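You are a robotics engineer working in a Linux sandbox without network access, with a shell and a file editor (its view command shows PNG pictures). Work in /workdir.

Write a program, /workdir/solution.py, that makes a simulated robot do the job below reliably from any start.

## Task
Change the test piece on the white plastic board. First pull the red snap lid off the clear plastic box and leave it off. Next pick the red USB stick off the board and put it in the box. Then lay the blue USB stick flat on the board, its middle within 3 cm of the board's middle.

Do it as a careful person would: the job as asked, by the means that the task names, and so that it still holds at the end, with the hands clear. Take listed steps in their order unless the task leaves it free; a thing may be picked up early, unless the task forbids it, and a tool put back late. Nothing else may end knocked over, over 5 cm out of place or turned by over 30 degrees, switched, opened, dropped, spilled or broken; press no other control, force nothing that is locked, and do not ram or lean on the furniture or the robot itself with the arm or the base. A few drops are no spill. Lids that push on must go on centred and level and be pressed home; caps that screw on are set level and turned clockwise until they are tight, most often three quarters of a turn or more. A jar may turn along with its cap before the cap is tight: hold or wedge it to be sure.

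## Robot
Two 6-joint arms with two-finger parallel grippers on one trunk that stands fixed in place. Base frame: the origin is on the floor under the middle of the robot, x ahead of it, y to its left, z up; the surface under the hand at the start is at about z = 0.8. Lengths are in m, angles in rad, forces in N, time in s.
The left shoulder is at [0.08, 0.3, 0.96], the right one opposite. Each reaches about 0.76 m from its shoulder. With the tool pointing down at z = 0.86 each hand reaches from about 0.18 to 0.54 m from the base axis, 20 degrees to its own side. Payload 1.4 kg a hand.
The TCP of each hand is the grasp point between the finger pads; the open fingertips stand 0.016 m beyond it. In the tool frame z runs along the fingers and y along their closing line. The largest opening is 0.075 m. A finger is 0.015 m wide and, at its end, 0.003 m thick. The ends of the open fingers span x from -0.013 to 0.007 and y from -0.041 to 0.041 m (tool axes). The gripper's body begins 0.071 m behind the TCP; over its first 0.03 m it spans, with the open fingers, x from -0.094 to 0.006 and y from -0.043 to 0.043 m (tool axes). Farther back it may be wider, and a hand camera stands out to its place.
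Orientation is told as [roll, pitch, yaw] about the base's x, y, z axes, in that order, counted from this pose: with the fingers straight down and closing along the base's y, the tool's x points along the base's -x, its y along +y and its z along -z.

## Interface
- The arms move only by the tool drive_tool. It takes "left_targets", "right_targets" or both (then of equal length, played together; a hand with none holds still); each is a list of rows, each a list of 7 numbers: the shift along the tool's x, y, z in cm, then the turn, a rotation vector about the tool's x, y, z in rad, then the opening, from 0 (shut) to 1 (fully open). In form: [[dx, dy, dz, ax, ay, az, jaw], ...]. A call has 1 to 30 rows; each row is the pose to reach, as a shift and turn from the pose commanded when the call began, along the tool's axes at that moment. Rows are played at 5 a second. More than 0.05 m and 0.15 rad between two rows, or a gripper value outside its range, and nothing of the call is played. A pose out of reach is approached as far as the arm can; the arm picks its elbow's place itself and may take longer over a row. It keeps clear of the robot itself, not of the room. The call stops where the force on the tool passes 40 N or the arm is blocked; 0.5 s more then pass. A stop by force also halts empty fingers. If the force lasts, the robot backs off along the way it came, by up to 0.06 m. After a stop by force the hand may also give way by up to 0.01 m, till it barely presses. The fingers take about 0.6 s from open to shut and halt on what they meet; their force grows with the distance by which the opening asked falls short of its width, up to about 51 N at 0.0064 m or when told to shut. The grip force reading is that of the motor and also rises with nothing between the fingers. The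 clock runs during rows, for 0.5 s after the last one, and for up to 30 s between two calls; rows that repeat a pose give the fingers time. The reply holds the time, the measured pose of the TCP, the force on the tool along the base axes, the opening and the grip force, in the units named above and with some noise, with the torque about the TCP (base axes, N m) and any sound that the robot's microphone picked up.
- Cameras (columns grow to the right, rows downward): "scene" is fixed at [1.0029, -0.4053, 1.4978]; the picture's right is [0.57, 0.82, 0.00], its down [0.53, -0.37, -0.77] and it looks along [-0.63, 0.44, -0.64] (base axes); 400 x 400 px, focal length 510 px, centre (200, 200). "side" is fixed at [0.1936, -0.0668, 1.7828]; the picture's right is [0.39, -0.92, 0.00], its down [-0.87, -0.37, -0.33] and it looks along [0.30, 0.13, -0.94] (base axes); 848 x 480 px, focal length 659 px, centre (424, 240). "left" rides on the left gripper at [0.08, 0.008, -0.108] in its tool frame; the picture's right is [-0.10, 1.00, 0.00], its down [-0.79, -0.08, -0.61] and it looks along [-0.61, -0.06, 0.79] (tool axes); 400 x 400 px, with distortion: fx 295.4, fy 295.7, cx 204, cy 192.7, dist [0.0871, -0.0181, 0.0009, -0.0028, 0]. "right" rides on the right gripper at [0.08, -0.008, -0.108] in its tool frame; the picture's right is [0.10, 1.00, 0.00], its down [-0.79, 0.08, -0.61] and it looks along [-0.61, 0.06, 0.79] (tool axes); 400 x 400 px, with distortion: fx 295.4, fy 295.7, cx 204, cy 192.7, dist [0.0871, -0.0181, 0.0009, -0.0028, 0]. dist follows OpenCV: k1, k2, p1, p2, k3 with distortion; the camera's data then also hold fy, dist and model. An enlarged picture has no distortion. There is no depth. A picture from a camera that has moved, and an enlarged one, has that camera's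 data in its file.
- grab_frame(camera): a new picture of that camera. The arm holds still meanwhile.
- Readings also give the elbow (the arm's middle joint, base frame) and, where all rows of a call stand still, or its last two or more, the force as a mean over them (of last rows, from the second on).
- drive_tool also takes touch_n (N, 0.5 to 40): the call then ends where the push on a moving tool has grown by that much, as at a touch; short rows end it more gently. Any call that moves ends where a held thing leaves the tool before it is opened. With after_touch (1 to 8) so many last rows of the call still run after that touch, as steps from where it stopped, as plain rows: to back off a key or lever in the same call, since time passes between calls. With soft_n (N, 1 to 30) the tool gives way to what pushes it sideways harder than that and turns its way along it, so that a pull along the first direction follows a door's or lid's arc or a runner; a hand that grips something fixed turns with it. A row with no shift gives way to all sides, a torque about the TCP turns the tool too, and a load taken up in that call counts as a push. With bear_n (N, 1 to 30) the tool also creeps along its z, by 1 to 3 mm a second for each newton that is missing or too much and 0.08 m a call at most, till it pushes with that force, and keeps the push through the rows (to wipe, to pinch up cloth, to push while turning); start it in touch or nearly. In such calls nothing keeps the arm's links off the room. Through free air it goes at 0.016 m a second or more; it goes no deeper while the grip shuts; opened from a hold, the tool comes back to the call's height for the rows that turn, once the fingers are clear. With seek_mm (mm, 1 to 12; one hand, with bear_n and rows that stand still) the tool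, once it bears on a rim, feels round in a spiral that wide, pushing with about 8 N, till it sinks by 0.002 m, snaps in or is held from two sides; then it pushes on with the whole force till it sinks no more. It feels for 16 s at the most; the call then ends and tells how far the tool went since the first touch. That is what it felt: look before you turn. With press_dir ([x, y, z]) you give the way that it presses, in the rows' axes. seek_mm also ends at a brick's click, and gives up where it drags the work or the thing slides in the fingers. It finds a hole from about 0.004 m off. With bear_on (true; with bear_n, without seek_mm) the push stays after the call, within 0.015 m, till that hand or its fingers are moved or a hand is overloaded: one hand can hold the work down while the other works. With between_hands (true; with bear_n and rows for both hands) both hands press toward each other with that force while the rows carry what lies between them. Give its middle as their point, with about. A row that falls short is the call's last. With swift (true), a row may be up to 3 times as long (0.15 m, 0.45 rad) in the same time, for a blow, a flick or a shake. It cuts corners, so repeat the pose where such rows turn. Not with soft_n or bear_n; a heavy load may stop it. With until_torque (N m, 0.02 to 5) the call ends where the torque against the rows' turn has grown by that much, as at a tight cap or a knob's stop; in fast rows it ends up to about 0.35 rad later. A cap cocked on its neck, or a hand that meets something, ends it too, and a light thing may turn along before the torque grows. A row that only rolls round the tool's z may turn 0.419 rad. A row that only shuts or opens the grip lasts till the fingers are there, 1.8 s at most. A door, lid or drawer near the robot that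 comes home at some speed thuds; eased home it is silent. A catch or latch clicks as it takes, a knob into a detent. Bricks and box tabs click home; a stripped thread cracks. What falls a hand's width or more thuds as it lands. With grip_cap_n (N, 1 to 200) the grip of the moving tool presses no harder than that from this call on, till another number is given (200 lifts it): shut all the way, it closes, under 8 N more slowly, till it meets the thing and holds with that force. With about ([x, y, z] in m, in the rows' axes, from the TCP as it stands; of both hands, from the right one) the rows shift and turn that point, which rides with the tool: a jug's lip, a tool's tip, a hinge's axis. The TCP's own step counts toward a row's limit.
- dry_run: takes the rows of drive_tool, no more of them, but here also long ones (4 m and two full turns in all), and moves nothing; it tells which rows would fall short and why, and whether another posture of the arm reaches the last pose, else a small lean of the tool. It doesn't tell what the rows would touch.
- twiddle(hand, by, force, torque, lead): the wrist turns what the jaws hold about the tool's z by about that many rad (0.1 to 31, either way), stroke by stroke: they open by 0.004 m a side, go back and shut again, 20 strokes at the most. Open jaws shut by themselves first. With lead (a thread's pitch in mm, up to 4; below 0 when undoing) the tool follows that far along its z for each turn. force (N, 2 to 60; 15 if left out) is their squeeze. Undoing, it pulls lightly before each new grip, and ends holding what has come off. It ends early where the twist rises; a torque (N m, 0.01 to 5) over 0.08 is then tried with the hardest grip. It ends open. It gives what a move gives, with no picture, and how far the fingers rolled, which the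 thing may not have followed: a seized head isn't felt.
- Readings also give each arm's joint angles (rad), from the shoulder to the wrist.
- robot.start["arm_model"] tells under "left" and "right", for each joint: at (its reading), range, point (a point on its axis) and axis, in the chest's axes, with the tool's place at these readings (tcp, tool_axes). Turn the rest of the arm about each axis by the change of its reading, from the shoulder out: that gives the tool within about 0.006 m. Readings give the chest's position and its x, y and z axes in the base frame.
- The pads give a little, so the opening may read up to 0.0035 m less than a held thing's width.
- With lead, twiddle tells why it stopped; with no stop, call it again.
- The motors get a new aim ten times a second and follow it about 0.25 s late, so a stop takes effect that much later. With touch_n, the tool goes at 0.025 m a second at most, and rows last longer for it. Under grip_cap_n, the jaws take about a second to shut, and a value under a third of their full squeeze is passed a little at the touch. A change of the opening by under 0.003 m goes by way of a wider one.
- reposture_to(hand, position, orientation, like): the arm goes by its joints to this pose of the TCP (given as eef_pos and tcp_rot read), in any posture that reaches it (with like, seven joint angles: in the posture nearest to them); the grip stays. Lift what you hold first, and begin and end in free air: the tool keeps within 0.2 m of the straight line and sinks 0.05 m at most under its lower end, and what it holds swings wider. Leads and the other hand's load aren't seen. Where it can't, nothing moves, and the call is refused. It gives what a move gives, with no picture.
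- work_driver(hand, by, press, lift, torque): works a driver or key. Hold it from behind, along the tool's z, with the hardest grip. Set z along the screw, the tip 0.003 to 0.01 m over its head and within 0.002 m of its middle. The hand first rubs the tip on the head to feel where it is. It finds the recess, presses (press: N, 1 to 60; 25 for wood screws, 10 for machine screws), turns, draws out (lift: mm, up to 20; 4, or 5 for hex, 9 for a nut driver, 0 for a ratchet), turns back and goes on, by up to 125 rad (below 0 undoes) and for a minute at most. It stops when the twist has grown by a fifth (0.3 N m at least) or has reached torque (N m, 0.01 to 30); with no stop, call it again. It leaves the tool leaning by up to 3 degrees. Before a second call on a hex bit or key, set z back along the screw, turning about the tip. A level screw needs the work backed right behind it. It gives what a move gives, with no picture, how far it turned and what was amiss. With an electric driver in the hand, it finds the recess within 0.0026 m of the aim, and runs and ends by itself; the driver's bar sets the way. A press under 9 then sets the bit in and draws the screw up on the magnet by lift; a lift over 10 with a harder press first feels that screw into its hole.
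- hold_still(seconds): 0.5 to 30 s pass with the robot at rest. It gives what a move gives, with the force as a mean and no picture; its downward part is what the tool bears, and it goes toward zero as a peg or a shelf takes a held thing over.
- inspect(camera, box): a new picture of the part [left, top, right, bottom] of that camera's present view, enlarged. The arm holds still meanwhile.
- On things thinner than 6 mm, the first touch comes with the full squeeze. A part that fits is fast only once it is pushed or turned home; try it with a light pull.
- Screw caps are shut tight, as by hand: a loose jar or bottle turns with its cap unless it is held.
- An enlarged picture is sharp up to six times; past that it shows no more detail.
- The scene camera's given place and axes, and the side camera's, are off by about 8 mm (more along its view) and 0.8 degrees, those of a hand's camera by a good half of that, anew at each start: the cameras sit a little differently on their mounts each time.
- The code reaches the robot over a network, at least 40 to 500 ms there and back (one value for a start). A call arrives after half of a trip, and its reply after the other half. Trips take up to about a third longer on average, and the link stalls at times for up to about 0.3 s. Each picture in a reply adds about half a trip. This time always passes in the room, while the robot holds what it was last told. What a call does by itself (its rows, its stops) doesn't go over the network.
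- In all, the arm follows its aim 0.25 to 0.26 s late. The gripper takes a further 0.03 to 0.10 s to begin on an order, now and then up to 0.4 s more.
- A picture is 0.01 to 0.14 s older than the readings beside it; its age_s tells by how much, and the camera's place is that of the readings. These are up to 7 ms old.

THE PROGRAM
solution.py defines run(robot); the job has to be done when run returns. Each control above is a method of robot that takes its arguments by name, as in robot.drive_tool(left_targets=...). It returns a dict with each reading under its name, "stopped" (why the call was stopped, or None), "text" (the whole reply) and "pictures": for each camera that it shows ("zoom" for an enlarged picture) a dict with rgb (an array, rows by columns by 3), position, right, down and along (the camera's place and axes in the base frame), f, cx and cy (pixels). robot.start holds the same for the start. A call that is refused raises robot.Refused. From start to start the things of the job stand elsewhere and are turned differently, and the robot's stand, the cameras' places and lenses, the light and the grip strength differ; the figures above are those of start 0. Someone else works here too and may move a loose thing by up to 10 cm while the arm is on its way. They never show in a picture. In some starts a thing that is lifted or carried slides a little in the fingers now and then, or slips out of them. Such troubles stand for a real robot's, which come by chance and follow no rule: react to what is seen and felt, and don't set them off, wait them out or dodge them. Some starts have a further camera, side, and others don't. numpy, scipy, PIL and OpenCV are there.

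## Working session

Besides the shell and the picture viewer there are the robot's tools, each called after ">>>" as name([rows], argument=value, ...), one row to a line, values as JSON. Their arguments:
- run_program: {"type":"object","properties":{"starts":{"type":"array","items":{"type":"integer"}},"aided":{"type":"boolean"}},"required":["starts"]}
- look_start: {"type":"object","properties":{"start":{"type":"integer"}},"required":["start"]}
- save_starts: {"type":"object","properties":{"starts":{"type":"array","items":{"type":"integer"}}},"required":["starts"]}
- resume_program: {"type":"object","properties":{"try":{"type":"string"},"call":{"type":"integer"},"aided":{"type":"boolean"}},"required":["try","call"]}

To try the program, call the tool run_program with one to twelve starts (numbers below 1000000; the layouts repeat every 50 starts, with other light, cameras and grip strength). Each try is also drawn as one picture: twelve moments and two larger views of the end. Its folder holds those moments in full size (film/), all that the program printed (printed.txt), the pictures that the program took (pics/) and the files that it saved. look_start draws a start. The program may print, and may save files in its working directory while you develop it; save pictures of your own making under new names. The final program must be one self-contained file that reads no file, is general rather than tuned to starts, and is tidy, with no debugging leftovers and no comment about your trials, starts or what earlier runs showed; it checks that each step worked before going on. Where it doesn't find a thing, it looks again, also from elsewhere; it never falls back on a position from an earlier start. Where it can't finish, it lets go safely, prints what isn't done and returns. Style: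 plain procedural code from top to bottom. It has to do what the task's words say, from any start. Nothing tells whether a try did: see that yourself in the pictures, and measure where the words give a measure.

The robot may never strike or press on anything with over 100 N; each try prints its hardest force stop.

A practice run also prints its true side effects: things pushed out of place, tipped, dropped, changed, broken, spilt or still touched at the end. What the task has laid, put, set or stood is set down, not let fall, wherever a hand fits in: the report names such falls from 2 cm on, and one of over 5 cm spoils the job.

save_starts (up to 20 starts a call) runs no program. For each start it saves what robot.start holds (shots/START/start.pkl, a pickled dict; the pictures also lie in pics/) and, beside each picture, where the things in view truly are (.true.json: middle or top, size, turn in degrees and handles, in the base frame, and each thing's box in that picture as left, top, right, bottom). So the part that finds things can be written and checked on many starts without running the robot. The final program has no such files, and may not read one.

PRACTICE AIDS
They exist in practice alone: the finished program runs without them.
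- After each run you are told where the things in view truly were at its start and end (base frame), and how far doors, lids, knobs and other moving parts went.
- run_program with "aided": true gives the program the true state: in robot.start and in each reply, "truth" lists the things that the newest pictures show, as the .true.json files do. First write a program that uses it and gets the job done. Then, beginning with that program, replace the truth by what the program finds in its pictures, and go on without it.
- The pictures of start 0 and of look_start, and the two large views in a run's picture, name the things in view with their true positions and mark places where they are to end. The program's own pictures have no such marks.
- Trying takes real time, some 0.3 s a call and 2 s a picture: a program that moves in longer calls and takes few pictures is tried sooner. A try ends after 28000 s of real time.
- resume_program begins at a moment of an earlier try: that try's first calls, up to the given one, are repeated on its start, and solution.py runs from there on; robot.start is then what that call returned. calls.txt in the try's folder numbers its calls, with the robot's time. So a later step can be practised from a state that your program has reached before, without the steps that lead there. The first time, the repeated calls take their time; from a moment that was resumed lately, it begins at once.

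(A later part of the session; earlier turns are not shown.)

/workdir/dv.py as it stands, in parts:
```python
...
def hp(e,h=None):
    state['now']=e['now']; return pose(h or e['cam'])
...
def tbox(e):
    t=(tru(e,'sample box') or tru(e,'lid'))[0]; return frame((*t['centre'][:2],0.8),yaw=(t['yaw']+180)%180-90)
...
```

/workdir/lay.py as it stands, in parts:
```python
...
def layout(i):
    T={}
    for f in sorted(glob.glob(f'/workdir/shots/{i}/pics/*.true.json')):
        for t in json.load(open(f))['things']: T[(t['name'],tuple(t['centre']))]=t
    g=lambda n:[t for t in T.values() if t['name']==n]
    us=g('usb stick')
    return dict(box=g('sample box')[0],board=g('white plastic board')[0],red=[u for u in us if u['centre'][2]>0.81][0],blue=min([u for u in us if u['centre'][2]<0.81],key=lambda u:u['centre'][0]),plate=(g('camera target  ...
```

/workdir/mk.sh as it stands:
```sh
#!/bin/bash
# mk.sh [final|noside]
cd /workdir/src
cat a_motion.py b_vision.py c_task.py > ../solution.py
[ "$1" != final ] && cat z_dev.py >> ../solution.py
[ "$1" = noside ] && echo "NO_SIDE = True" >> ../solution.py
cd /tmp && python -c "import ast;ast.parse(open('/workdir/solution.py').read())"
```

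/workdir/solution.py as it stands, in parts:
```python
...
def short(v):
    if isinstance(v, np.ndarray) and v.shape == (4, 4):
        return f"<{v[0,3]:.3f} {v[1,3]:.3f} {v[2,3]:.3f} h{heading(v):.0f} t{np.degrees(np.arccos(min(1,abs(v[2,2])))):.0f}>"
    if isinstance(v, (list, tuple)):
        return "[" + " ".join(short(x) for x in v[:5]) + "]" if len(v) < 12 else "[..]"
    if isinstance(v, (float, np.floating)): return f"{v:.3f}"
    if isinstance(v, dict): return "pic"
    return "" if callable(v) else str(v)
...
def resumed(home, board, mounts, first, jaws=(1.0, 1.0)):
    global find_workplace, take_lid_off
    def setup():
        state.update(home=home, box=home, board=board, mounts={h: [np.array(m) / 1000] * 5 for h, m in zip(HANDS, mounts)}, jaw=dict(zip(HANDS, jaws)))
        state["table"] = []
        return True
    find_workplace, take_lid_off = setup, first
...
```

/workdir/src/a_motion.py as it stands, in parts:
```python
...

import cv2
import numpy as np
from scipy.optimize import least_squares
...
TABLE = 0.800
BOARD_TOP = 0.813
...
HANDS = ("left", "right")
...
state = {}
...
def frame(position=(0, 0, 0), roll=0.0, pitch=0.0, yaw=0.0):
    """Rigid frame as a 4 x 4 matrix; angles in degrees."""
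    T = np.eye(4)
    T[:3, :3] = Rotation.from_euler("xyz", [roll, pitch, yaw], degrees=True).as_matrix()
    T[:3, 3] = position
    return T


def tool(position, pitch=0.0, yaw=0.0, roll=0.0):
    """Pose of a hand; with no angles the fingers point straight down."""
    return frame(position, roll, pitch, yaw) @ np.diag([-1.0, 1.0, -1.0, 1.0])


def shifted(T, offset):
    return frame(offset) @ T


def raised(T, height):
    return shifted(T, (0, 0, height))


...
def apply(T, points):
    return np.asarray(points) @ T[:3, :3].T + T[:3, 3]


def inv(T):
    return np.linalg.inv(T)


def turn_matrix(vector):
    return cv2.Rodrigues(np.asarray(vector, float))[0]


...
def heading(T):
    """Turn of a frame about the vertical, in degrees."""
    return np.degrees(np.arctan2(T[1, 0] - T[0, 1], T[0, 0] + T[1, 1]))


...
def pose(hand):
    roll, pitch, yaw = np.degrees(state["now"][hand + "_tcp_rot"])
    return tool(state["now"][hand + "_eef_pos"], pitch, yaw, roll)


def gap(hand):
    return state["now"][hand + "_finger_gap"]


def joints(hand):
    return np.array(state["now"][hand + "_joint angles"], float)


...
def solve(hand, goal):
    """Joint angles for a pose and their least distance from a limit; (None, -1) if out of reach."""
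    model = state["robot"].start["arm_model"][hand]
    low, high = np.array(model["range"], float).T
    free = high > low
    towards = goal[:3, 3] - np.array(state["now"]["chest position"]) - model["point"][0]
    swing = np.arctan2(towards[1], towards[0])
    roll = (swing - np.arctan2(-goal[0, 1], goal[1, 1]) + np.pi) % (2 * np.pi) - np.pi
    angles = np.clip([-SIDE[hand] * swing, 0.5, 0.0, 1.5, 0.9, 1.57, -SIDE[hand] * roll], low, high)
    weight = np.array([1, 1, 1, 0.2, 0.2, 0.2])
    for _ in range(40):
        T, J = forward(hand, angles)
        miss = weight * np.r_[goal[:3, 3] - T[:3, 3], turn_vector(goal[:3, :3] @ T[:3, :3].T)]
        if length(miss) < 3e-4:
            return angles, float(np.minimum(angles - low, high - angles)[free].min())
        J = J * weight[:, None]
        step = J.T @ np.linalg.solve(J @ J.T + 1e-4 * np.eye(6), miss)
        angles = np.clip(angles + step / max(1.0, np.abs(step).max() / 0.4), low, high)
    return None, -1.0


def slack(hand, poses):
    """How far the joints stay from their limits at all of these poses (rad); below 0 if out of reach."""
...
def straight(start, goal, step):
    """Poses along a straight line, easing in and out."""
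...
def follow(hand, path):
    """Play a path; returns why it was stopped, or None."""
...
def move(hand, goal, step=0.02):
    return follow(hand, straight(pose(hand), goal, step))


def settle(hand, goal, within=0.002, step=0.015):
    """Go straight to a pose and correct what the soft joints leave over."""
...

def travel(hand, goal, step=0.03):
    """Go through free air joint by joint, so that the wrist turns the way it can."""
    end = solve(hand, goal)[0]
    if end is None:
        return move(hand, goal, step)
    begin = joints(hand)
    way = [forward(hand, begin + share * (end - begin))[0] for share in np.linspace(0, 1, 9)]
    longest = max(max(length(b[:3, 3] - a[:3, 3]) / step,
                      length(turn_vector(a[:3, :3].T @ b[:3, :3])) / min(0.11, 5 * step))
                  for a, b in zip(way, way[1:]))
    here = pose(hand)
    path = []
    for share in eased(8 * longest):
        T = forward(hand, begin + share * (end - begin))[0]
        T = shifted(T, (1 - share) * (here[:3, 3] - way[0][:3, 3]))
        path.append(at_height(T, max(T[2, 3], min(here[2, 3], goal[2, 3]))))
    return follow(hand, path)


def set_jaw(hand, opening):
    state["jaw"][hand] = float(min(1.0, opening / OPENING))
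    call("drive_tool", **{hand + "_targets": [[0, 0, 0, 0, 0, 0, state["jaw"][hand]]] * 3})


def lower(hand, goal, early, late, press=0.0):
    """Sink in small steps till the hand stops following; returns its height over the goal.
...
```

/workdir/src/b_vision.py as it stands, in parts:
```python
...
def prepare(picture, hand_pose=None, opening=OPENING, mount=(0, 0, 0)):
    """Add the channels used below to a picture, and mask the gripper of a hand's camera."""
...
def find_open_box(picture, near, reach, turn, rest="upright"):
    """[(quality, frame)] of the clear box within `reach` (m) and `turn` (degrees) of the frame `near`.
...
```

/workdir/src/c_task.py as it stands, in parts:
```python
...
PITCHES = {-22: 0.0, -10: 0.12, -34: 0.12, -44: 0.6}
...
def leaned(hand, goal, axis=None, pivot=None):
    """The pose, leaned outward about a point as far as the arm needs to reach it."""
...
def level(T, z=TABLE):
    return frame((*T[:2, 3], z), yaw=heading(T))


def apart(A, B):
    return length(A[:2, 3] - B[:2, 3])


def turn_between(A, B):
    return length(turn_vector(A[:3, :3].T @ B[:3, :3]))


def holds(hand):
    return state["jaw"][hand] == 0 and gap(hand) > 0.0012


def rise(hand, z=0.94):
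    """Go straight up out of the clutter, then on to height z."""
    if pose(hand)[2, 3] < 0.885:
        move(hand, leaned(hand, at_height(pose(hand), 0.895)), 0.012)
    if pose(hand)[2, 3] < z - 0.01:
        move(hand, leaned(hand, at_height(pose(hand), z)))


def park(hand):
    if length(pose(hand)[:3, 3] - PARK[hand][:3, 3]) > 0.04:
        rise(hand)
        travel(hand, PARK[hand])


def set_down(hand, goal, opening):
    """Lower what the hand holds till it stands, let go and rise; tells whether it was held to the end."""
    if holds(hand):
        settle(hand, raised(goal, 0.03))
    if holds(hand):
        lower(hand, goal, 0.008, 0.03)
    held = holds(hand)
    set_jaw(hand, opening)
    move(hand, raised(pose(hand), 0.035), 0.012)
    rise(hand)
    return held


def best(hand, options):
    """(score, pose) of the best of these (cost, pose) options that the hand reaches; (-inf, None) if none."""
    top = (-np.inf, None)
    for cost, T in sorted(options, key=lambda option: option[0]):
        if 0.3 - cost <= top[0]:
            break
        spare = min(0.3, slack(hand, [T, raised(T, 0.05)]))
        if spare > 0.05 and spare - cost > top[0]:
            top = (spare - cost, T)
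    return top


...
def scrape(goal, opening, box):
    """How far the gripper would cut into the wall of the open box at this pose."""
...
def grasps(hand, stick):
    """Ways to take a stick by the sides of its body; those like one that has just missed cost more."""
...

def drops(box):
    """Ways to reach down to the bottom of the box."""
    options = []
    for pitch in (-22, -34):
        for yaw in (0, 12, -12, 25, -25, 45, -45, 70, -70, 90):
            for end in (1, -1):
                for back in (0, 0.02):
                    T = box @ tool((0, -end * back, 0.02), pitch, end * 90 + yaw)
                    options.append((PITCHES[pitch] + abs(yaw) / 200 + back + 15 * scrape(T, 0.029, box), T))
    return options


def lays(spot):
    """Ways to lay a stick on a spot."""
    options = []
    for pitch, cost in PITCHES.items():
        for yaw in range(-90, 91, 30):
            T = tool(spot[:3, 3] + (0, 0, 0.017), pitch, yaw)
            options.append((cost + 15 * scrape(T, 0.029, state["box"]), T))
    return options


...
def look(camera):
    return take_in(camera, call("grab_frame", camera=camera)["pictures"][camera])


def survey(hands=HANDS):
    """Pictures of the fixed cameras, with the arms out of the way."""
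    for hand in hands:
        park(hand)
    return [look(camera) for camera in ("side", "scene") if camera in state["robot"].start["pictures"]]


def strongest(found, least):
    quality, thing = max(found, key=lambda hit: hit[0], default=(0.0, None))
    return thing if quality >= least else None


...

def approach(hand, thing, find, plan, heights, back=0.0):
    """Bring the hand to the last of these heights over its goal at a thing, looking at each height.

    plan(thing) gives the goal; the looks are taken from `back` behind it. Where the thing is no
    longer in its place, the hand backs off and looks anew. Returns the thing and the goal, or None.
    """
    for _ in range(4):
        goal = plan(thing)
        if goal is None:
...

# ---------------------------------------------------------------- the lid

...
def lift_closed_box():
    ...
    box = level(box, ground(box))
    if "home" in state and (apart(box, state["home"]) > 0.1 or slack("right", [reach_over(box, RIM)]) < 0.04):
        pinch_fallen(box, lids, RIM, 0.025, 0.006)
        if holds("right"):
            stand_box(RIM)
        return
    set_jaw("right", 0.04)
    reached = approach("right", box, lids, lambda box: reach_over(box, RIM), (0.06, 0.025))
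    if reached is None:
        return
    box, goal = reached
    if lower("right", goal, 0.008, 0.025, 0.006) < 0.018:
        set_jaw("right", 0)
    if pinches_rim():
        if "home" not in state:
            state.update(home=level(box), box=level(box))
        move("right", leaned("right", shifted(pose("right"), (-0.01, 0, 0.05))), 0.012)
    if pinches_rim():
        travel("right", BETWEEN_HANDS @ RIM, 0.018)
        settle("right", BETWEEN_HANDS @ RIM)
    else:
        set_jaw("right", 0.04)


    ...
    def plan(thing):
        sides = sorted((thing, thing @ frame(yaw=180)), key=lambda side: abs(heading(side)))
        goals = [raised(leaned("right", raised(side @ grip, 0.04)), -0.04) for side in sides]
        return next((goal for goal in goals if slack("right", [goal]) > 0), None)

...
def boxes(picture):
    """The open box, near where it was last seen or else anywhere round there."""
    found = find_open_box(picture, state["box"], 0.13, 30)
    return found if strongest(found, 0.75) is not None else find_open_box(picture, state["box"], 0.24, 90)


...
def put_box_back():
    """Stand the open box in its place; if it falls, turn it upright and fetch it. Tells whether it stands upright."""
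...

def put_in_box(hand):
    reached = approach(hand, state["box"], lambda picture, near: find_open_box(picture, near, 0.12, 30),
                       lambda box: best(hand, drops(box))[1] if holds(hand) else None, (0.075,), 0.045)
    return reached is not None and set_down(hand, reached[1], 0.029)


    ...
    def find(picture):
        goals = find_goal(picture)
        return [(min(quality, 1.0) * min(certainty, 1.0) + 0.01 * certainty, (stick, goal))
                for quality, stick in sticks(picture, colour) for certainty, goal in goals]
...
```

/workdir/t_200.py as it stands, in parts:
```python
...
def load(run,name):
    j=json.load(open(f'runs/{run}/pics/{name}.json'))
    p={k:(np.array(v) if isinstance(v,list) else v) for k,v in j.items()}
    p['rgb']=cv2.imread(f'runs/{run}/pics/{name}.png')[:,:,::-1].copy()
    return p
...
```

```bash
cd /workdir && python - <<'E'
p='src/a_motion.py'; s=open(p).read()
s=s.replace('''    """Joint angles for a pose and their least distance from a limit; (None, -1) if out of reach."""''','''    """Joint angles for a pose and their least distance from a limit; (None, -1) if out of reach.

    A nearly straight elbow counts as a limit, for there the joints' friction makes the hand swing wide.
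    """''')
s=s.replace('''            return angles, float(np.minimum(angles - low, high - angles)[free].min())''','''            return angles, min(*np.minimum(angles - low, high - angles)[free], 0.5 * (angles[3] - 0.4))''')
s=s.replace('''def travel(hand''','''def creep(hand, goal):
    """Go straight to a pose in short calls, each of which corrects the one before."""
    for step in straight(pose(hand), goal, 0.006):
        if follow(hand, [step]):
            break


def travel(hand''')
open(p,'w').write(s)
E
cat > t_drop.py <<'E'
from dv import *
from lay import layout
def drops2(box):
    options = []
    for pitch in (-22, -34):
        for yaw in (0, 12, -12, 25, -25, 45, -45, 70, -70, 90):
            for end in (1, -1):
                for back in (0, 0.02):
                    for lean in (0,6,12):
                        T = box @ frame((0.0004*lean, -end * back, 0.02),pitch=-lean) @ tool((0,0,0), pitch, end * 90 + yaw)
                        options.append((PITCHES[pitch] + abs(yaw) / 200 + back + lean/100+ 15 * scrape(T, 0.029, box), T,(pitch,yaw,end,back,lean,round(1000*scrape(T, 0.029, box),1))))
    return options
if __name__=='__main__':
  b=frame((0.5,0,0.8))
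  for c,T,k in sorted(drops2(b),key=lambda o:o[0]):
    if k[2]==1 and k[3]==0 and c<0.75: print(round(c,2),k)
E
python t_drop.py
```

```text
0.0 (-22, 0, 1, 0, 0, 0.0)
0.06 (-22, 0, 1, 0, 6, 0.0)
0.06 (-22, -12, 1, 0, 0, np.float64(0.0))
0.06 (-22, 12, 1, 0, 0, np.float64(0.0))
0.12 (-22, 0, 1, 0, 12, 0.0)
0.12 (-22, 12, 1, 0, 6, 0.0)
0.12 (-34, 0, 1, 0, 0, 0.0)
0.15 (-22, -12, 1, 0, 6, np.float64(1.7))
0.16 (-22, 25, 1, 0, 0, np.float64(2.4))
0.16 (-22, -25, 1, 0, 0, np.float64(2.4))
0.18 (-22, 12, 1, 0, 12, 0.0)
0.2 (-34, 0, 1, 0, 6, np.float64(1.7))
0.21 (-34, 12, 1, 0, 0, np.float64(1.7))
0.21 (-34, -12, 1, 0, 0, np.float64(1.7))
0.21 (-22, 25, 1, 0, 6, np.float64(1.6))
0.24 (-34, 12, 1, 0, 6, np.float64(0.2))
0.25 (-22, -25, 1, 0, 6, np.float64(4.1))
0.29 (-22, 45, 1, 0, 0, np.float64(4.3))
0.29 (-22, -45, 1, 0, 0, np.float64(4.3))
0.29 (-34, 0, 1, 0, 12, np.float64(3.3))
0.3 (-34, 12, 1, 0, 12, 0.0)
0.32 (-22, -12, 1, 0, 12, np.float64(9.6))
0.33 (-34, 25, 1, 0, 0, np.float64(5.8))
0.33 (-34, -25, 1, 0, 0, np.float64(5.8))
0.34 (-22, -45, 1, 0, 6, np.float64(3.6))
0.37 (-22, 45, 1, 0, 6, np.float64(5.5))
0.37 (-34, 25, 1, 0, 12, np.float64(0.2))
0.37 (-34, 25, 1, 0, 6, np.float64(4.3))
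0.37 (-34, -12, 1, 0, 6, np.float64(8.7))
0.38 (-22, 70, 1, 0, 0, np.float64(1.8))
0.38 (-22, -70, 1, 0, 0, np.float64(1.8))
0.41 (-22, -70, 1, 0, 6, np.float64(0.1))
0.42 (-22, 25, 1, 0, 12, np.float64(11.7))
0.44 (-22, -25, 1, 0, 12, np.float64(12.7))
0.45 (-22, 90, 1, 0, 0, 0.0)
0.45 (-22, 70, 1, 0, 6, np.float64(3.0))
0.46 (-34, 45, 1, 0, 0, np.float64(7.7))
0.46 (-34, -45, 1, 0, 0, np.float64(7.7))
0.47 (-22, -70, 1, 0, 12, 0.0)
0.49 (-34, 45, 1, 0, 12, np.float64(1.6))
0.5 (-34, 45, 1, 0, 6, np.float64(6.1))
0.5 (-34, 70, 1, 0, 0, np.float64(2.1))
0.5 (-34, -70, 1, 0, 0, np.float64(2.1))
0.51 (-22, 90, 1, 0, 6, 0.0)
0.52 (-34, -25, 1, 0, 6, np.float64(14.0))
0.53 (-34, -12, 1, 0, 12, np.float64(15.3))
0.54 (-22, -45, 1, 0, 12, np.float64(12.9))
0.54 (-34, 70, 1, 0, 6, np.float64(0.6))
0.57 (-22, 90, 1, 0, 12, 0.0)
0.57 (-34, 90, 1, 0, 0, 0.0)
0.59 (-34, 70, 1, 0, 12, 0.0)
0.6 (-22, 45, 1, 0, 12, np.float64(16.7))
0.63 (-34, 90, 1, 0, 6, 0.0)
0.66 (-34, -45, 1, 0, 6, np.float64(17.1))
0.69 (-22, 70, 1, 0, 12, np.float64(14.6))
0.69 (-34, 90, 1, 0, 12, 0.0)
0.71 (-34, -70, 1, 0, 6, np.float64(11.9))
0.74 (-34, -25, 1, 0, 12, np.float64(24.9))
```

```bash
cd /workdir && python - <<'E'
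p='src/c_task.py'; s=open(p).read()
a=s.index('def drops(box):'); b=s.index('def lays(spot):')
s=s[:a]+'''def drops(box):
    """Ways to reach down to the bottom of the box."""
    options = []
    for pitch, yaw, end, back, lean in product((-22, -34), (0, 12, -12, 25, -25, 45, -45, 70, -70, 90),
                                               (1, -1), (0, 0.02), (0, 6, 12)):
        T = box @ frame((0.0005 * lean, -end * back, 0.02), pitch=-lean) @ tool((0, 0, 0), pitch, end * 90 + yaw)
        options.append((PITCHES[pitch] + abs(yaw) / 200 + back + lean / 120 + 15 * scrape(T, 0.029, box), T))
    return options


'''+s[b:]
s=s.replace('slack(hand, [T, raised(T, 0.05)])','slack(hand, [T, raised(T, HH)])')
open(p,'w').write(s)
p='src/a_motion.py'; s=open(p).read()
s=s.replace('import cv2\n','from itertools import product\n\nimport cv2\n')
open(p,'w').write(s)
E
cat > t_reach2.py <<'E'
from dv import *
import dv
from lay import layout
import types,sys
from multiprocessing import Pool
dv.HH=float(sys.argv[1])
def one(i):
    S=pickle.load(open(f'shots/{i}/start.pkl','rb'))
    state.update(robot=types.SimpleNamespace(start=S),now=dict(S),missed=[])
    L=layout(i)
    fr=lambda t,z:frame((*t['centre'][:2],z),yaw=t['yaw']+90)
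    box=fr(L['box'],TABLE); box=box if abs(heading(box))<=90 else box@frame(yaw=180)
    state['box']=box
    red=fr(L['red'],BOARD_TOP); blue=fr(L['blue'],TABLE); board=frame((*L['board']['centre'][:2],BOARD_TOP))
    def d(h,o,full=False):
        s,T=best(h,o)
        if T is None: return -9,'--'
        e=solve(h,raised(T,0.075))[0]
        D=inv(box)@T
        return s,f"{h[0]}{s:5.2f}/{np.degrees(np.arccos(-T[2,2])):2.0f}"+(f" hd{np.degrees(np.arctan2(-T[0,1],T[1,1])):4.0f} ln{D[0,3]*2000:2.0f} el{-1 if e is None else e[3]:.2f} wr{-1 if e is None else e[4]:.2f}" if full else "")
    m=lambda f,full=False: max(d(h,f(h),full) for h in HANDS)[1]
    return f"{i:2d} box{box[:2,3].round(2)} red "+m(lambda h:grasps(h,red))+' blue '+m(lambda h:grasps(h,blue))+' lay '+m(lambda h:lays(board))+' drop '+m(lambda h:drops(box),True)
with Pool(8) as P: print('\n'.join(P.map(one,range(50))))
E
time python t_reach2.py 0.07
```

```text
 0 box[ 0.55 -0.15] red l 0.30/22 blue r 0.30/22 lay l 0.30/22 drop r 0.20/23 hd  90 ln 6 el0.88 wr1.17
 1 box[ 0.49 -0.17] red l 0.30/22 blue r 0.30/22 lay l 0.30/22 drop r 0.30/22 hd  90 ln 0 el1.24 wr1.13
 2 box[ 0.41 -0.17] red l 0.30/22 blue r 0.30/22 lay l 0.30/22 drop r 0.30/22 hd  90 ln 0 el1.74 wr0.93
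 3 box[ 0.47 -0.17] red l 0.30/22 blue r 0.30/22 lay l 0.30/22 drop r 0.30/22 hd  90 ln 0 el1.39 wr1.06
 4 box[ 0.45 -0.23] red l 0.30/22 blue r 0.30/22 lay r 0.30/22 drop r 0.30/22 hd  90 ln 0 el1.54 wr1.06
 5 box[ 0.5 -0.1] red l 0.30/22 blue r 0.30/22 lay l 0.30/22 drop r 0.30/22 hd  90 ln 0 el1.03 wr1.17
 6 box[ 0.42 -0.17] red l 0.30/22 blue r 0.08/22 lay l 0.30/22 drop r 0.30/22 hd  90 ln 0 el1.65 wr0.96
 7 box[ 0.49 -0.17] red l 0.30/22 blue r 0.30/22 lay l 0.30/22 drop r 0.30/22 hd  90 ln 0 el1.25 wr1.12
 8 box[ 0.55 -0.07] red l 0.30/22 blue r 0.30/22 lay l 0.30/22 drop r 0.16/25 hd  90 ln12 el0.94 wr0.99
 9 box[ 0.46 -0.22] red l 0.25/22 blue r 0.30/22 lay l 0.30/22 drop r 0.30/22 hd  90 ln 0 el1.49 wr1.08
10 box[ 0.42 -0.22] red l 0.30/22 blue r 0.30/22 lay l 0.30/22 drop r 0.30/22 hd  90 ln 0 el1.72 wr0.99
11 box[ 0.5  -0.11] red l 0.30/22 blue r 0.30/22 lay l 0.30/22 drop r 0.30/22 hd  90 ln 0 el1.05 wr1.16
12 box[ 0.59 -0.17] red l 0.30/22 blue r 0.30/22 lay l 0.30/22 drop r 0.06/25 hd  90 ln12 el0.73 wr1.16
13 box[ 0.39 -0.17] red l 0.30/22 blue r 0.30/22 lay l 0.30/22 drop r 0.30/22 hd  90 ln 0 el1.80 wr0.91
14 box[ 0.55 -0.12] red l 0.30/22 blue r 0.30/22 lay l 0.30/22 drop r 0.20/25 hd  90 ln12 el1.03 wr0.97
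15 box[ 0.5  -0.27] red l 0.13/34 blue r 0.30/22 lay l 0.30/22 drop r 0.30/22 hd  90 ln 0 el1.22 wr1.22
16 box[ 0.52 -0.17] red l 0.30/22 blue r 0.19/22 lay l 0.30/22 drop r 0.30/22 hd  90 ln 0 el1.01 wr1.23
17 box[ 0.45 -0.12] red l 0.30/22 blue r 0.30/22 lay l 0.30/22 drop r 0.30/22 hd  90 ln 0 el1.43 wr1.00
18 box[ 0.5  -0.27] red l 0.30/22 blue r 0.30/22 lay r 0.30/22 drop r 0.30/22 hd  90 ln 0 el1.21 wr1.23
19 box[ 0.55 -0.2 ] red l 0.18/34 blue r 0.30/22 lay l 0.30/22 drop r 0.24/23 hd  90 ln 6 el0.97 wr1.17
20 box[ 0.55 -0.11] red l 0.30/22 blue r 0.30/22 lay l 0.30/22 drop r 0.20/25 hd  90 ln12 el1.02 wr0.97
21 box[ 0.54 -0.17] red l 0.30/22 blue r 0.30/22 lay l 0.30/22 drop r 0.25/23 hd  90 ln 6 el1.03 wr1.11
22 box[ 0.42 -0.17] red l 0.30/22 blue r 0.30/22 lay l 0.30/22 drop r 0.30/22 hd  90 ln 0 el1.64 wr0.97
23 box[ 0.45 -0.12] red l 0.30/22 blue r 0.30/22 lay l 0.30/22 drop r 0.30/22 hd  90 ln 0 el1.41 wr1.00
24 box[ 0.44 -0.12] red l 0.30/22 blue r 0.30/22 lay l 0.30/22 drop r 0.30/22 hd  90 ln 0 el1.45 wr0.99
25 box[ 0.54 -0.12] red l 0.30/22 blue r 0.30/22 lay l 0.30/22 drop r 0.22/23 hd  90 ln 6 el0.95 wr1.13
26 box[ 0.55 -0.28] red l 0.30/22 blue r 0.30/22 lay l 0.30/22 drop r 0.25/23 hd  90 ln 6 el0.97 wr1.23
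27 box[ 0.51 -0.17] red l 0.30/22 blue r 0.30/22 lay l 0.30/22 drop r 0.30/22 hd  90 ln 0 el1.09 wr1.19
28 box[ 0.47 -0.12] red l 0.30/22 blue r 0.30/22 lay l 0.30/22 drop r 0.30/22 hd  90 ln 0 el1.29 wr1.06
29 box[ 0.5  -0.12] red l 0.30/22 blue r 0.30/22 lay l 0.30/22 drop r 0.30/22 hd  90 ln 0 el1.04 wr1.17
30 box[ 0.56 -0.17] red l 0.30/22 blue r 0.30/22 lay l 0.30/22 drop r 0.20/25 hd  90 ln12 el1.07 wr0.99
31 box[ 0.47 -0.17] red l 0.30/22 blue r 0.26/22 lay l 0.30/22 drop r 0.30/22 hd  90 ln 0 el1.38 wr1.07
32 box[ 0.5  -0.08] red l 0.30/22 blue r 0.11/22 lay l 0.30/22 drop r 0.29/22 hd  90 ln 0 el0.96 wr1.18
33 box[ 0.5  -0.22] red l 0.30/22 blue r 0.30/22 lay l 0.30/22 drop r 0.30/22 hd  90 ln 0 el1.21 wr1.19
34 box[ 0.46 -0.17] red l 0.30/22 blue r 0.30/22 lay l 0.30/22 drop r 0.30/22 hd  90 ln 0 el1.47 wr1.03
35 box[ 0.55 -0.08] red l 0.30/22 blue r 0.22/22 lay l 0.30/22 drop r 0.18/25 hd  90 ln12 el0.98 wr0.98
36 box[ 0.5  -0.28] red l 0.30/22 blue r 0.30/22 lay l 0.30/22 drop r 0.30/22 hd  90 ln 0 el1.21 wr1.24
37 box[ 0.45 -0.2 ] red l 0.30/22 blue r 0.30/22 lay l 0.30/22 drop r 0.30/22 hd  90 ln 0 el1.53 wr1.04
38 box[ 0.55 -0.17] red l 0.30/22 blue r 0.30/22 lay l 0.30/22 drop r 0.25/23 hd  90 ln 6 el0.97 wr1.14
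39 box[ 0.55 -0.09] red l 0.30/22 blue r 0.23/22 lay l 0.30/22 drop r 0.19/25 hd  90 ln12 el0.95 wr0.99
40 box[ 0.45 -0.18] red l 0.30/22 blue r 0.30/22 lay l 0.30/22 drop r 0.30/22 hd  90 ln 0 el1.52 wr1.03
41 box[ 0.5  -0.22] red l 0.21/22 blue r 0.30/22 lay l 0.30/22 drop r 0.30/22 hd  90 ln 0 el1.21 wr1.19
42 box[ 0.54 -0.17] red l 0.08/34 blue r 0.30/22 lay l 0.30/22 drop r 0.25/23 hd  90 ln 6 el1.00 wr1.13
43 box[ 0.54 -0.12] red l 0.30/22 blue r 0.30/22 lay l 0.30/22 drop r 0.20/23 hd  90 ln 6 el0.93 wr1.14
44 box[ 0.43 -0.12] red l 0.30/22 blue r 0.30/22 lay l 0.30/22 drop r 0.30/22 hd  90 ln 0 el1.51 wr0.97
45 box[ 0.5  -0.22] red l 0.30/22 blue r 0.30/22 lay l 0.30/22 drop r 0.30/22 hd  90 ln 0 el1.23 wr1.18
46 box[ 0.55 -0.16] red l 0.30/22 blue r 0.20/22 lay l 0.30/22 drop r 0.21/23 hd  90 ln 6 el0.90 wr1.17
47 box[ 0.56 -0.22] red l 0.30/22 blue r 0.30/22 lay l 0.30/22 drop r 0.21/23 hd  90 ln 6 el0.91 wr1.21
48 box[ 0.5  -0.12] red l 0.30/22 blue r 0.30/22 lay l 0.30/22 drop r 0.30/22 hd  90 ln 0 el1.07 wr1.16
49 box[ 0.48 -0.22] red l 0.30/22 blue r 0.30/22 lay l 0.30/22 drop r 0.30/22 hd  90 ln 0 el1.32 wr1.14
real	1m50.355s
user	3m35.834s
sys	0m0.240s
```

```bash
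cd /workdir && python - <<'E'
p='src/a_motion.py'; s=open(p).read()
s=s.replace("0.5 * (angles[3] - 0.4))","0.3 * angles[3] ** 3)")
s=s.replace("A nearly straight elbow counts as a limit, for there","An elbow that nears straight counts as near a limit, for there")
open(p,'w').write(s)
p='src/c_task.py'; s=open(p).read()
s=s.replace('raised(T, HH)','raised(T, 0.06)').replace('if spare > 0.05 and spare - cost','if spare > 0.015 and spare - cost')
s=s.replace('''def set_down(hand, goal, opening):
    """Lower what the hand holds till it stands, let go and rise; tells whether it was held to the end."""
    if holds(hand):
        settle(hand, raised(goal, 0.03))
    if holds(hand):
        lower(hand, goal, 0.008, 0.03)
    held = holds(hand)
    set_jaw(hand, opening)
    move(hand, raised(pose(hand), 0.035), 0.012)
    rise(hand)
    return held
''','''def set_down(hand, goal, opening, clearance=0.035):
    """Lower what the hand holds till it stands, let go and rise; tells whether it was held to the end."""
    if holds(hand):
        creep(hand, raised(goal, 0.03))
    if holds(hand):
        settle(hand, raised(goal, 0.03), 0.004)
        lower(hand, goal, 0.008, 0.03)
    held = holds(hand)
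    set_jaw(hand, opening)
    creep(hand, raised(pose(hand), clearance))
    rise(hand)
    return held
''')
s=s.replace('''    return reached is not None and set_down(hand, reached[1], 0.029)
''','''    if reached is None:
        return False
    box, goal = reached
    if apart(box, state["home"]) > 0.05:
        # Someone else has moved the box, so that is its place now.
        state.update(home=level(box), box=level(box))
    held = set_down(hand, goal, 0.029, 0.06)
    after = [T for picture in survey() for quality, T in boxes(picture) if quality > 0.6]
    if not any(apart(T, state["box"]) < 0.02 for T in after):
        put_box_back()
    return held
''')
s=s.replace('''def put_in_box(hand):
''','''def put_in_box(hand):
    """Set the held stick down on the bottom of the box; a box that gives way meanwhile is stood back."""
''')
# keep a plan once the hand has looked from where it asks
a=s.index('def approach('); b=s.index('# ---------------------------------------------------------------- the lid')
s=s[:a]+'''def correction(thing, seen):
    """The shift and turn from where a thing was expected to where it is seen; its two ends count as alike."""
    return min((T @ inv(thing) for T in (seen, seen @ frame(yaw=180))), key=lambda T: abs(heading(T)))


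def approach(hand, thing, find, plan, heights, back=0.0):
    """Bring the hand to the last of these heights over its goal at a thing, looking at each height.

    plan(thing) gives the goal; the looks are taken from `back` behind it. Where the thing is no
    longer in its place, the hand backs off and looks anew. Returns the thing and the goal, or None.
    """
    for attempt in range(4):
        aim = plan(thing)
        if aim is None:
            break
        vantage = shifted(aim, thing[:3, 3] - apply(aim, (-0.025, 0, 0.19)))
        travel(hand, leaned(hand, vantage, pivot=thing[:3, 3]))
        expected = thing
        thing = strongest([(quality - apart(T, expected), T) for quality, T in find(look(hand), expected)], 0.45)
        goal = None if thing is None else plan(thing)
        if goal is None:
            break
        if attempt and turn_between(goal, aim) > 0.6 and apart(thing, expected) < 0.03:
            goal = correction(expected, thing) @ aim
        if turn_between(goal, aim) > 0.6 or apart(thing, expected) > 0.07:
            continue
        for height in heights:
            settle(hand, leaned(hand, shifted(goal, (*back * goal[:2, 0], height))))
            seen = strongest([hit for hit in find(look(hand), thing) if apart(hit[1], thing) < 0.03], 0.5)
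            if seen is None or abs(heading(correction(thing, seen))) > 20:
                break
            thing, goal = seen, correction(thing, seen) @ goal
        else:
            settle(hand, leaned(hand, raised(goal, heights[-1])))
            return thing, goal
        rise(hand)
    return None


'''+s[b:]
open(p,'w').write(s)
E
grep -n "def settle" -A8 src/a_motion.py; ./mk.sh && cat >> solution.py <<'E'
_c2 = call
def call(name, **a):
    r = _c2(name, **a)
    if name == "drive_tool":
        t = state["robot"].grab_frame(camera="side")["truth"]
        b = [x for x in t if x["name"] == "sample box"][0]
        print([f.name for f in traceback.extract_stack() if f.name in ("rise", "lower", "settle", "set_jaw", "travel", "creep", "park")][-1:], (1000*pose("right")[:3,3]).round(), np.round(joints("right")[3], 2), b["centre"][:2], b.get("tilt"))
    return r
def first():
    state["box"] = frame((0.539, -0.168, 0.8))
    put_in_box("right"); park("right")
    return False
resumed(frame((0.55, -0.152, 0.8)), frame((0.561, 0.212, 0.813)), [(6, -2, -9), (-2, 3, 6)], first, (1.0, 0.0))
E
```

```text
191:def settle(hand, goal, within=0.002, step=0.015):
192-    """Go straight to a pose and correct what the soft joints leave over."""
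193-    for _ in range(3):
194-        error = inv(pose(hand)) @ goal
195-        if length(error[:3, 3]) < within and length(turn_vector(error[:3, :3])) < 0.03:
196-            break
197-        move(hand, goal, step)
198-
199-
```

>>> resume_program(try="032_start200", call=181, aided=true)

```text
start 200: the program ran to its end; ended at 380 s after 92 calls; force stops 0; side effects: none; picture: runs/035_start200/film.png
truly, at the start (base frame, m): sample box middle [0.55, -0.152, 0.83], turned -90.0 degrees; usb stick middle [0.494, 0.176, 0.817], turned -175.0 degrees; usb stick middle [0.443, -0.061, 0.804], turned -90.0 degrees; white plastic board middle [0.561, 0.212, 0.806], turned -175.0 degrees; camera target plate middle [0.414, 0.337, 0.813], turned -176.0 degrees; lid middle [0.55, -0.152, 0.859], turned -90.0 degrees; usb stick middle [0.74, -0.332, 0.804], turned -94.0 degrees; dowel pin middle [0.764, -0.261, 0.829], turned -90.0 degrees; usb stick middle [0.745, -0.437, 0.804], turned -87.0 degrees; dowel pin middle [0.764, -0.209, 0.829], turned -90.0 degrees; pin stand middle [0.79, -0.235, 0.809], turned -90.0 degrees; usb stick middle [0.795, -0.337, 0.804], turned -85.0 degrees; red test lead middle [0.795, 0.194, 0.803]; dowel pin middle [0.816, -0.261, 0.829], turned -90.0 degrees; usb stick middle [0.8, -0.432, 0.804], turned -96.0 degrees; dowel pin middle [0.816, -0.209, 0.829], turned -90.0 degrees
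truly, at the end (base frame, m): sample box middle [0.541, -0.153, 0.83], turned -90.0 degrees; usb stick middle [0.551, -0.141, 0.808], turned -91.0 degrees; usb stick middle [0.443, -0.061, 0.804], turned -90.0 degrees; white plastic board middle [0.561, 0.212, 0.806], turned -175.0 degrees; lid middle [0.431, -0.472, 0.813], turned -107.0 degrees; camera target plate middle [0.414, 0.337, 0.813], turned -176.0 degrees
['travel'] [ 520. -259.  973.] 0.94 [0.548, -0.152] 0
['settle'] [ 545. -193.  889.] 1.12 [0.548, -0.152] 0
['settle'] [ 542. -194.  882.] 1.15 [0.548, -0.152] 0
['settle'] [ 542. -194.  881.] 1.14 [0.548, -0.152] 0
['settle'] [ 554. -154.  881.] 0.75 [0.548, -0.152] 0
['settle'] [ 552. -151.  879.] 0.77 [0.548, -0.152] 0
['creep'] [ 551. -151.  875.] 0.8 [0.548, -0.152] 0
['creep'] [ 552. -150.  875.] 0.8 [0.548, -0.152] 0
['creep'] [ 552. -151.  869.] 0.83 [0.548, -0.152] 0
['creep'] [ 552. -150.  865.] 0.85 [0.548, -0.152] 0
['creep'] [ 551. -151.  855.] 0.87 [0.548, -0.152] 0
['creep'] [ 552. -150.  852.] 0.87 [0.548, -0.152] 0
['creep'] [ 550. -152.  845.] 0.92 [0.548, -0.152] 0
['creep'] [ 551. -151.  845.] 0.91 [0.548, -0.152] 0
['creep'] [ 552. -151.  838.] 0.94 [0.548, -0.152] 0
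['creep'] [ 551. -151.  834.] 0.94 [0.548, -0.152] 0
['creep'] [ 551. -151.  832.] 0.96 [0.548, -0.152] 0
['lower'] [ 552. -151.  824.] 0.99 [0.548, -0.152] 0
['lower'] [ 552. -151.  819.] 1.0 [0.548, -0.152] 0
['lower'] [ 552. -151.  816.] 1.01 [0.547, -0.152] 0
['lower'] [ 552. -151.  816.] 1.02 [0.547, -0.152] 0
['lower'] [ 552. -151.  816.] 1.02 [0.547, -0.152] 0
['lower'] [ 553. -151.  816.] 1.04 [0.547, -0.152] 0
['lower'] [ 553. -151.  815.] 1.04 [0.548, -0.151] 0
['lower'] [ 554. -150.  815.] 1.04 [0.548, -0.151] 0
['set_jaw'] [ 557. -149.  816.] 1.04 [0.545, -0.151] 0
['creep'] [ 557. -149.  815.] 1.04 [0.545, -0.151] 0
['creep'] [ 555. -150.  816.] 1.04 [0.543, -0.152] 0
['creep'] [ 550. -150.  818.] 1.02 [0.541, -0.153] 0
['creep'] [ 553. -150.  827.] 1.0 [0.541, -0.153] 0
['creep'] [ 558. -149.  840.] 0.99 [0.541, -0.153] 0
['creep'] [ 557. -150.  844.] 0.97 [0.541, -0.153] 0
['creep'] [ 556. -149.  847.] 0.96 [0.541, -0.153] 0
['creep'] [ 558. -149.  855.] 0.93 [0.541, -0.153] 0
['creep'] [ 558. -149.  863.] 0.93 [0.541, -0.153] 0
['creep'] [ 557. -148.  869.] 0.9 [0.541, -0.153] 0
['creep'] [ 557. -150.  870.] 0.89 [0.541, -0.153] 0
['creep'] [ 558. -148.  876.] 0.85 [0.541, -0.153] 0
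['creep'] [ 558. -148.  876.] 0.85 [0.541, -0.153] 0
['rise'] [ 556. -149.  888.] 0.78 [0.541, -0.153] 0
['rise'] [ 556. -150.  944.] 0.63 [0.541, -0.153] 0
['travel'] [ 275. -551.  987.] 1.47 [0.541, -0.153] 0
Not done: take the lid off the box; put the red stick in the box; lay the blue stick on the board
time 378.5 calls 46 pics 4 {'left': array([ 6., -2., -9.]), 'right': array([-2.,  3.,  6.])}
```

```bash
cd /workdir && d=$(ls -d runs/035*); cut -c1-120 $d/printed.txt; cut -c1-150 $d/trace.txt | grep -v "gap\|pic "
```

```text
['travel'] [ 520. -259.  973.] 0.94 [0.548, -0.152] 0
['settle'] [ 545. -193.  889.] 1.12 [0.548, -0.152] 0
['settle'] [ 542. -194.  882.] 1.15 [0.548, -0.152] 0
['settle'] [ 542. -194.  881.] 1.14 [0.548, -0.152] 0
['settle'] [ 554. -154.  881.] 0.75 [0.548, -0.152] 0
['settle'] [ 552. -151.  879.] 0.77 [0.548, -0.152] 0
['creep'] [ 551. -151.  875.] 0.8 [0.548, -0.152] 0
['creep'] [ 552. -150.  875.] 0.8 [0.548, -0.152] 0
['creep'] [ 552. -151.  869.] 0.83 [0.548, -0.152] 0
['creep'] [ 552. -150.  865.] 0.85 [0.548, -0.152] 0
['creep'] [ 551. -151.  855.] 0.87 [0.548, -0.152] 0
['creep'] [ 552. -150.  852.] 0.87 [0.548, -0.152] 0
['creep'] [ 550. -152.  845.] 0.92 [0.548, -0.152] 0
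['creep'] [ 551. -151.  845.] 0.91 [0.548, -0.152] 0
['creep'] [ 552. -151.  838.] 0.94 [0.548, -0.152] 0
['creep'] [ 551. -151.  834.] 0.94 [0.548, -0.152] 0
['creep'] [ 551. -151.  832.] 0.96 [0.548, -0.152] 0
['lower'] [ 552. -151.  824.] 0.99 [0.548, -0.152] 0
['lower'] [ 552. -151.  819.] 1.0 [0.548, -0.152] 0
['lower'] [ 552. -151.  816.] 1.01 [0.547, -0.152] 0
['lower'] [ 552. -151.  816.] 1.02 [0.547, -0.152] 0
['lower'] [ 552. -151.  816.] 1.02 [0.547, -0.152] 0
['lower'] [ 553. -151.  816.] 1.04 [0.547, -0.152] 0
['lower'] [ 553. -151.  815.] 1.04 [0.548, -0.151] 0
['lower'] [ 554. -150.  815.] 1.04 [0.548, -0.151] 0
['set_jaw'] [ 557. -149.  816.] 1.04 [0.545, -0.151] 0
['creep'] [ 557. -149.  815.] 1.04 [0.545, -0.151] 0
['creep'] [ 555. -150.  816.] 1.04 [0.543, -0.152] 0
['creep'] [ 550. -150.  818.] 1.02 [0.541, -0.153] 0
['creep'] [ 553. -150.  827.] 1.0 [0.541, -0.153] 0
['creep'] [ 558. -149.  840.] 0.99 [0.541, -0.153] 0
['creep'] [ 557. -150.  844.] 0.97 [0.541, -0.153] 0
['creep'] [ 556. -149.  847.] 0.96 [0.541, -0.153] 0
['creep'] [ 558. -149.  855.] 0.93 [0.541, -0.153] 0
['creep'] [ 558. -149.  863.] 0.93 [0.541, -0.153] 0
['creep'] [ 557. -148.  869.] 0.9 [0.541, -0.153] 0
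['creep'] [ 557. -150.  870.] 0.89 [0.541, -0.153] 0
['creep'] [ 558. -148.  876.] 0.85 [0.541, -0.153] 0
['creep'] [ 558. -148.  876.] 0.85 [0.541, -0.153] 0
['rise'] [ 556. -149.  888.] 0.78 [0.541, -0.153] 0
['rise'] [ 556. -150.  944.] 0.63 [0.541, -0.153] 0
['travel'] [ 275. -551.  987.] 1.47 [0.541, -0.153] 0
Not done: take the lid off the box; put the red stick in the box; lay the blue stick on the board
time 378.5 calls 46 pics 4 {'left': array([ 6., -2., -9.]), 'right': array([-2.,  3.,  6.])}
 299.8 >put_in_box right
 299.8  >approach right <0.539 -0.168 0.800 h0 t0>   [0.075] 0.045
 319.1  approach = [<0.542 -0.152 0.785 h1 t9> <0.551 -0.151 0.804 h76 t22>]
 319.1  >set_down right <0.551 -0.151 0.804 h76 t22> 0.029 0.060
 347.7   lower right <0.551 -0.151 0.804 h76 t22> 0.008 0.030 = 0.011
 372.4  set_down = True
 378.5 put_in_box = True
 378.5 >let_go
```

```bash
cd /workdir && cat > t_box2.py <<'E'
from dv import *
import sys
from multiprocessing import Pool
def one(d):
    try: L=pickle.load(open(d+'/log.pkl','rb'))
    except FileNotFoundError: return []
    out=[]
    for i,e in enumerate(L):
        if 'put_in_box' in e['tag'] and e['cam'] in HANDS and (i+1<len(L) and L[i+1]['cam'] not in HANDS):
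            h=e['cam']; tr=e['now'].get('truth',[])
            b=[t for t in tr if t['name']=='sample box']; s=[t for t in tr if t['name']=='usb stick' and t['centre'][2]>0.84]
            if not(b and s): continue
            H=hp(e); pic=prepare(e['pic'],H,gap(h),np.median(e['mounts'][h],0))
            B=tbox(e); r=find_open_box(pic,B,0.06,20)
            if not r: continue
            T=r[0][1]; tv=np.array([*b[0]['centre'][:2],0.82])-s[0]['centre']
            v=apply(T,(0,0,0.02))-H[:3,3]
            ax=np.cross(T[:3,2],(0,0,1)); 
            out.append((d[5:],h,*((v-tv)*1000),*((turn_matrix(ax)@v-tv)*1000),*np.degrees(ax[:2])))
    return out
with Pool(4) as P: R=sum(P.map(one,sorted(sum([glob.glob(p) for p in sys.argv[1:]],[]))),[])
for h in HANDS:
    A=np.array([r[2:] for r in R if r[1]==h]); print(h,len(A)); print('mean',A.mean(0).round(1)); print('sd',A.std(0).round(1)); print('max',np.abs(A).max(0).round(1))
    for k in (0,.25,.5,.75,1): x=A[:,0]*(1-k)+A[:,3]*k; print(k,x.mean().round(1),x.std().round(1),x.min().round(1),x.max().round(1))
E
python t_box2.py 'runs/02[5-9]*' 'runs/03[0-5]*'
```

```text
left 6
mean [ -1.   -3.4 -14.7  -0.8  -1.2 -15.6   1.7  -0. ]
sd [3.4 5.  2.2 3.8 4.5 1.8 1.4 2.3]
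max [ 4.7  9.1 18.1  5.9  7.1 18.8  4.   4.2]
0 -1.0 3.4 -4.7 4.1
0.25 -0.9 3.3 -4.2 4.1
0.5 -0.9 3.3 -4.4 4.1
0.75 -0.9 3.5 -5.2 4.0
1 -0.8 3.8 -5.9 4.0
right 44
mean [ -0.9   2.9 -15.8  -1.6   2.3 -15.8  -0.5   0.4]
sd [3.1 7.4 2.6 4.1 7.2 2.9 1.7 3. ]
max [ 9.9 13.1 20.6 10.1 13.8 21.4  3.9  7.6]
0 -0.9 3.1 -6.1 9.9
0.25 -1.1 2.9 -6.0 8.8
0.5 -1.2 3.0 -6.0 7.8
0.75 -1.4 3.5 -7.7 6.7
1 -1.6 4.1 -10.1 6.2
```

```bash
cd /workdir && tail -3 runs/034_start200/calls.txt; ./mk.sh && cat >> solution.py <<'E'
def first():
    state["box"] = frame((0.539, -0.168, 0.8))
    after = [(quality, short(T)) for picture in survey() for quality, T in boxes(picture)]
    print(after)
    put_box_back()
    return True
resumed(frame((0.55, -0.152, 0.8)), frame((0.561, 0.212, 0.813)), [(6, -2, -9), (-2, 3, 6)], first, (0.4, 0.4))
E
```

```text
227 347.6 s grab_frame
228 353.3 s drive_tool
229 353.6 s grab_frame
```

>>> resume_program(try="034_start200", call=228, aided=true)

```text
start 200: the program ran to its end; ended at 1428 s after 375 calls; force stops 0; side effects: tub tipped; tub was pushed out of place; picture: runs/036_start200/film.png
truly, at the start (base frame, m): sample box middle [0.55, -0.152, 0.83], turned -90.0 degrees; usb stick middle [0.494, 0.176, 0.817], turned -175.0 degrees; usb stick middle [0.443, -0.061, 0.804], turned -90.0 degrees; white plastic board middle [0.561, 0.212, 0.806], turned -175.0 degrees; camera target plate middle [0.414, 0.337, 0.813], turned -176.0 degrees; lid middle [0.55, -0.152, 0.859], turned -90.0 degrees; usb stick middle [0.74, -0.332, 0.804], turned -94.0 degrees; dowel pin middle [0.764, -0.261, 0.829], turned -90.0 degrees; usb stick middle [0.745, -0.437, 0.804], turned -87.0 degrees; dowel pin middle [0.764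, -0.209, 0.829], turned -90.0 degrees; pin stand middle [0.79, -0.235, 0.809], turned -90.0 degrees; usb stick middle [0.795, -0.337, 0.804], turned -85.0 degrees; red test lead middle [0.795, 0.194, 0.803]; dowel pin middle [0.816, -0.261, 0.829], turned -90.0 degrees; usb stick middle [0.8, -0.432, 0.804], turned -96.0 degrees; dowel pin middle [0.816, -0.209, 0.829], turned -90.0 degrees
truly, at the end (base frame, m): sample box middle [0.57, -0.141, 0.841], turned -89.0 degrees; usb stick middle [0.615, -0.459, 0.81], turned 104.0 degrees; usb stick middle [0.443, -0.061, 0.804], turned -90.0 degrees; white plastic board middle [0.561, 0.212, 0.806], turned -175.0 degrees; lid middle [0.431, -0.472, 0.813], turned -107.0 degrees; camera target plate middle [0.414, 0.337, 0.813], turned -176.0 degrees
truly, parts that move: bench scale tare button slides from 0 (shut) to 2 (open) mm: -0 at the start, -0 to -0 on the way, -0 at the end
[(0.5928974620185502, '<0.604 -0.137 0.800 h-5 t0>'), (0.8440383803023983, '<0.593 -0.159 0.800 h-8 t0>')]
734.1 ['move', 'follow'] stopped in row 2 (right hand):
766.8 ['travel', 'follow'] stopped in row 6 (right hand):
766.8 LOST right 0.018 ['approach', 'travel', 'follow'] <0.527 -0.242 0.957 h47 t26>
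Not done: put the red stick in the box; lay the blue stick on the board
time 1428.0 calls 371 pics 103 {'left': array([ 6., -2., -9.]), 'right': array([-2.,  3.,  6.])}
```

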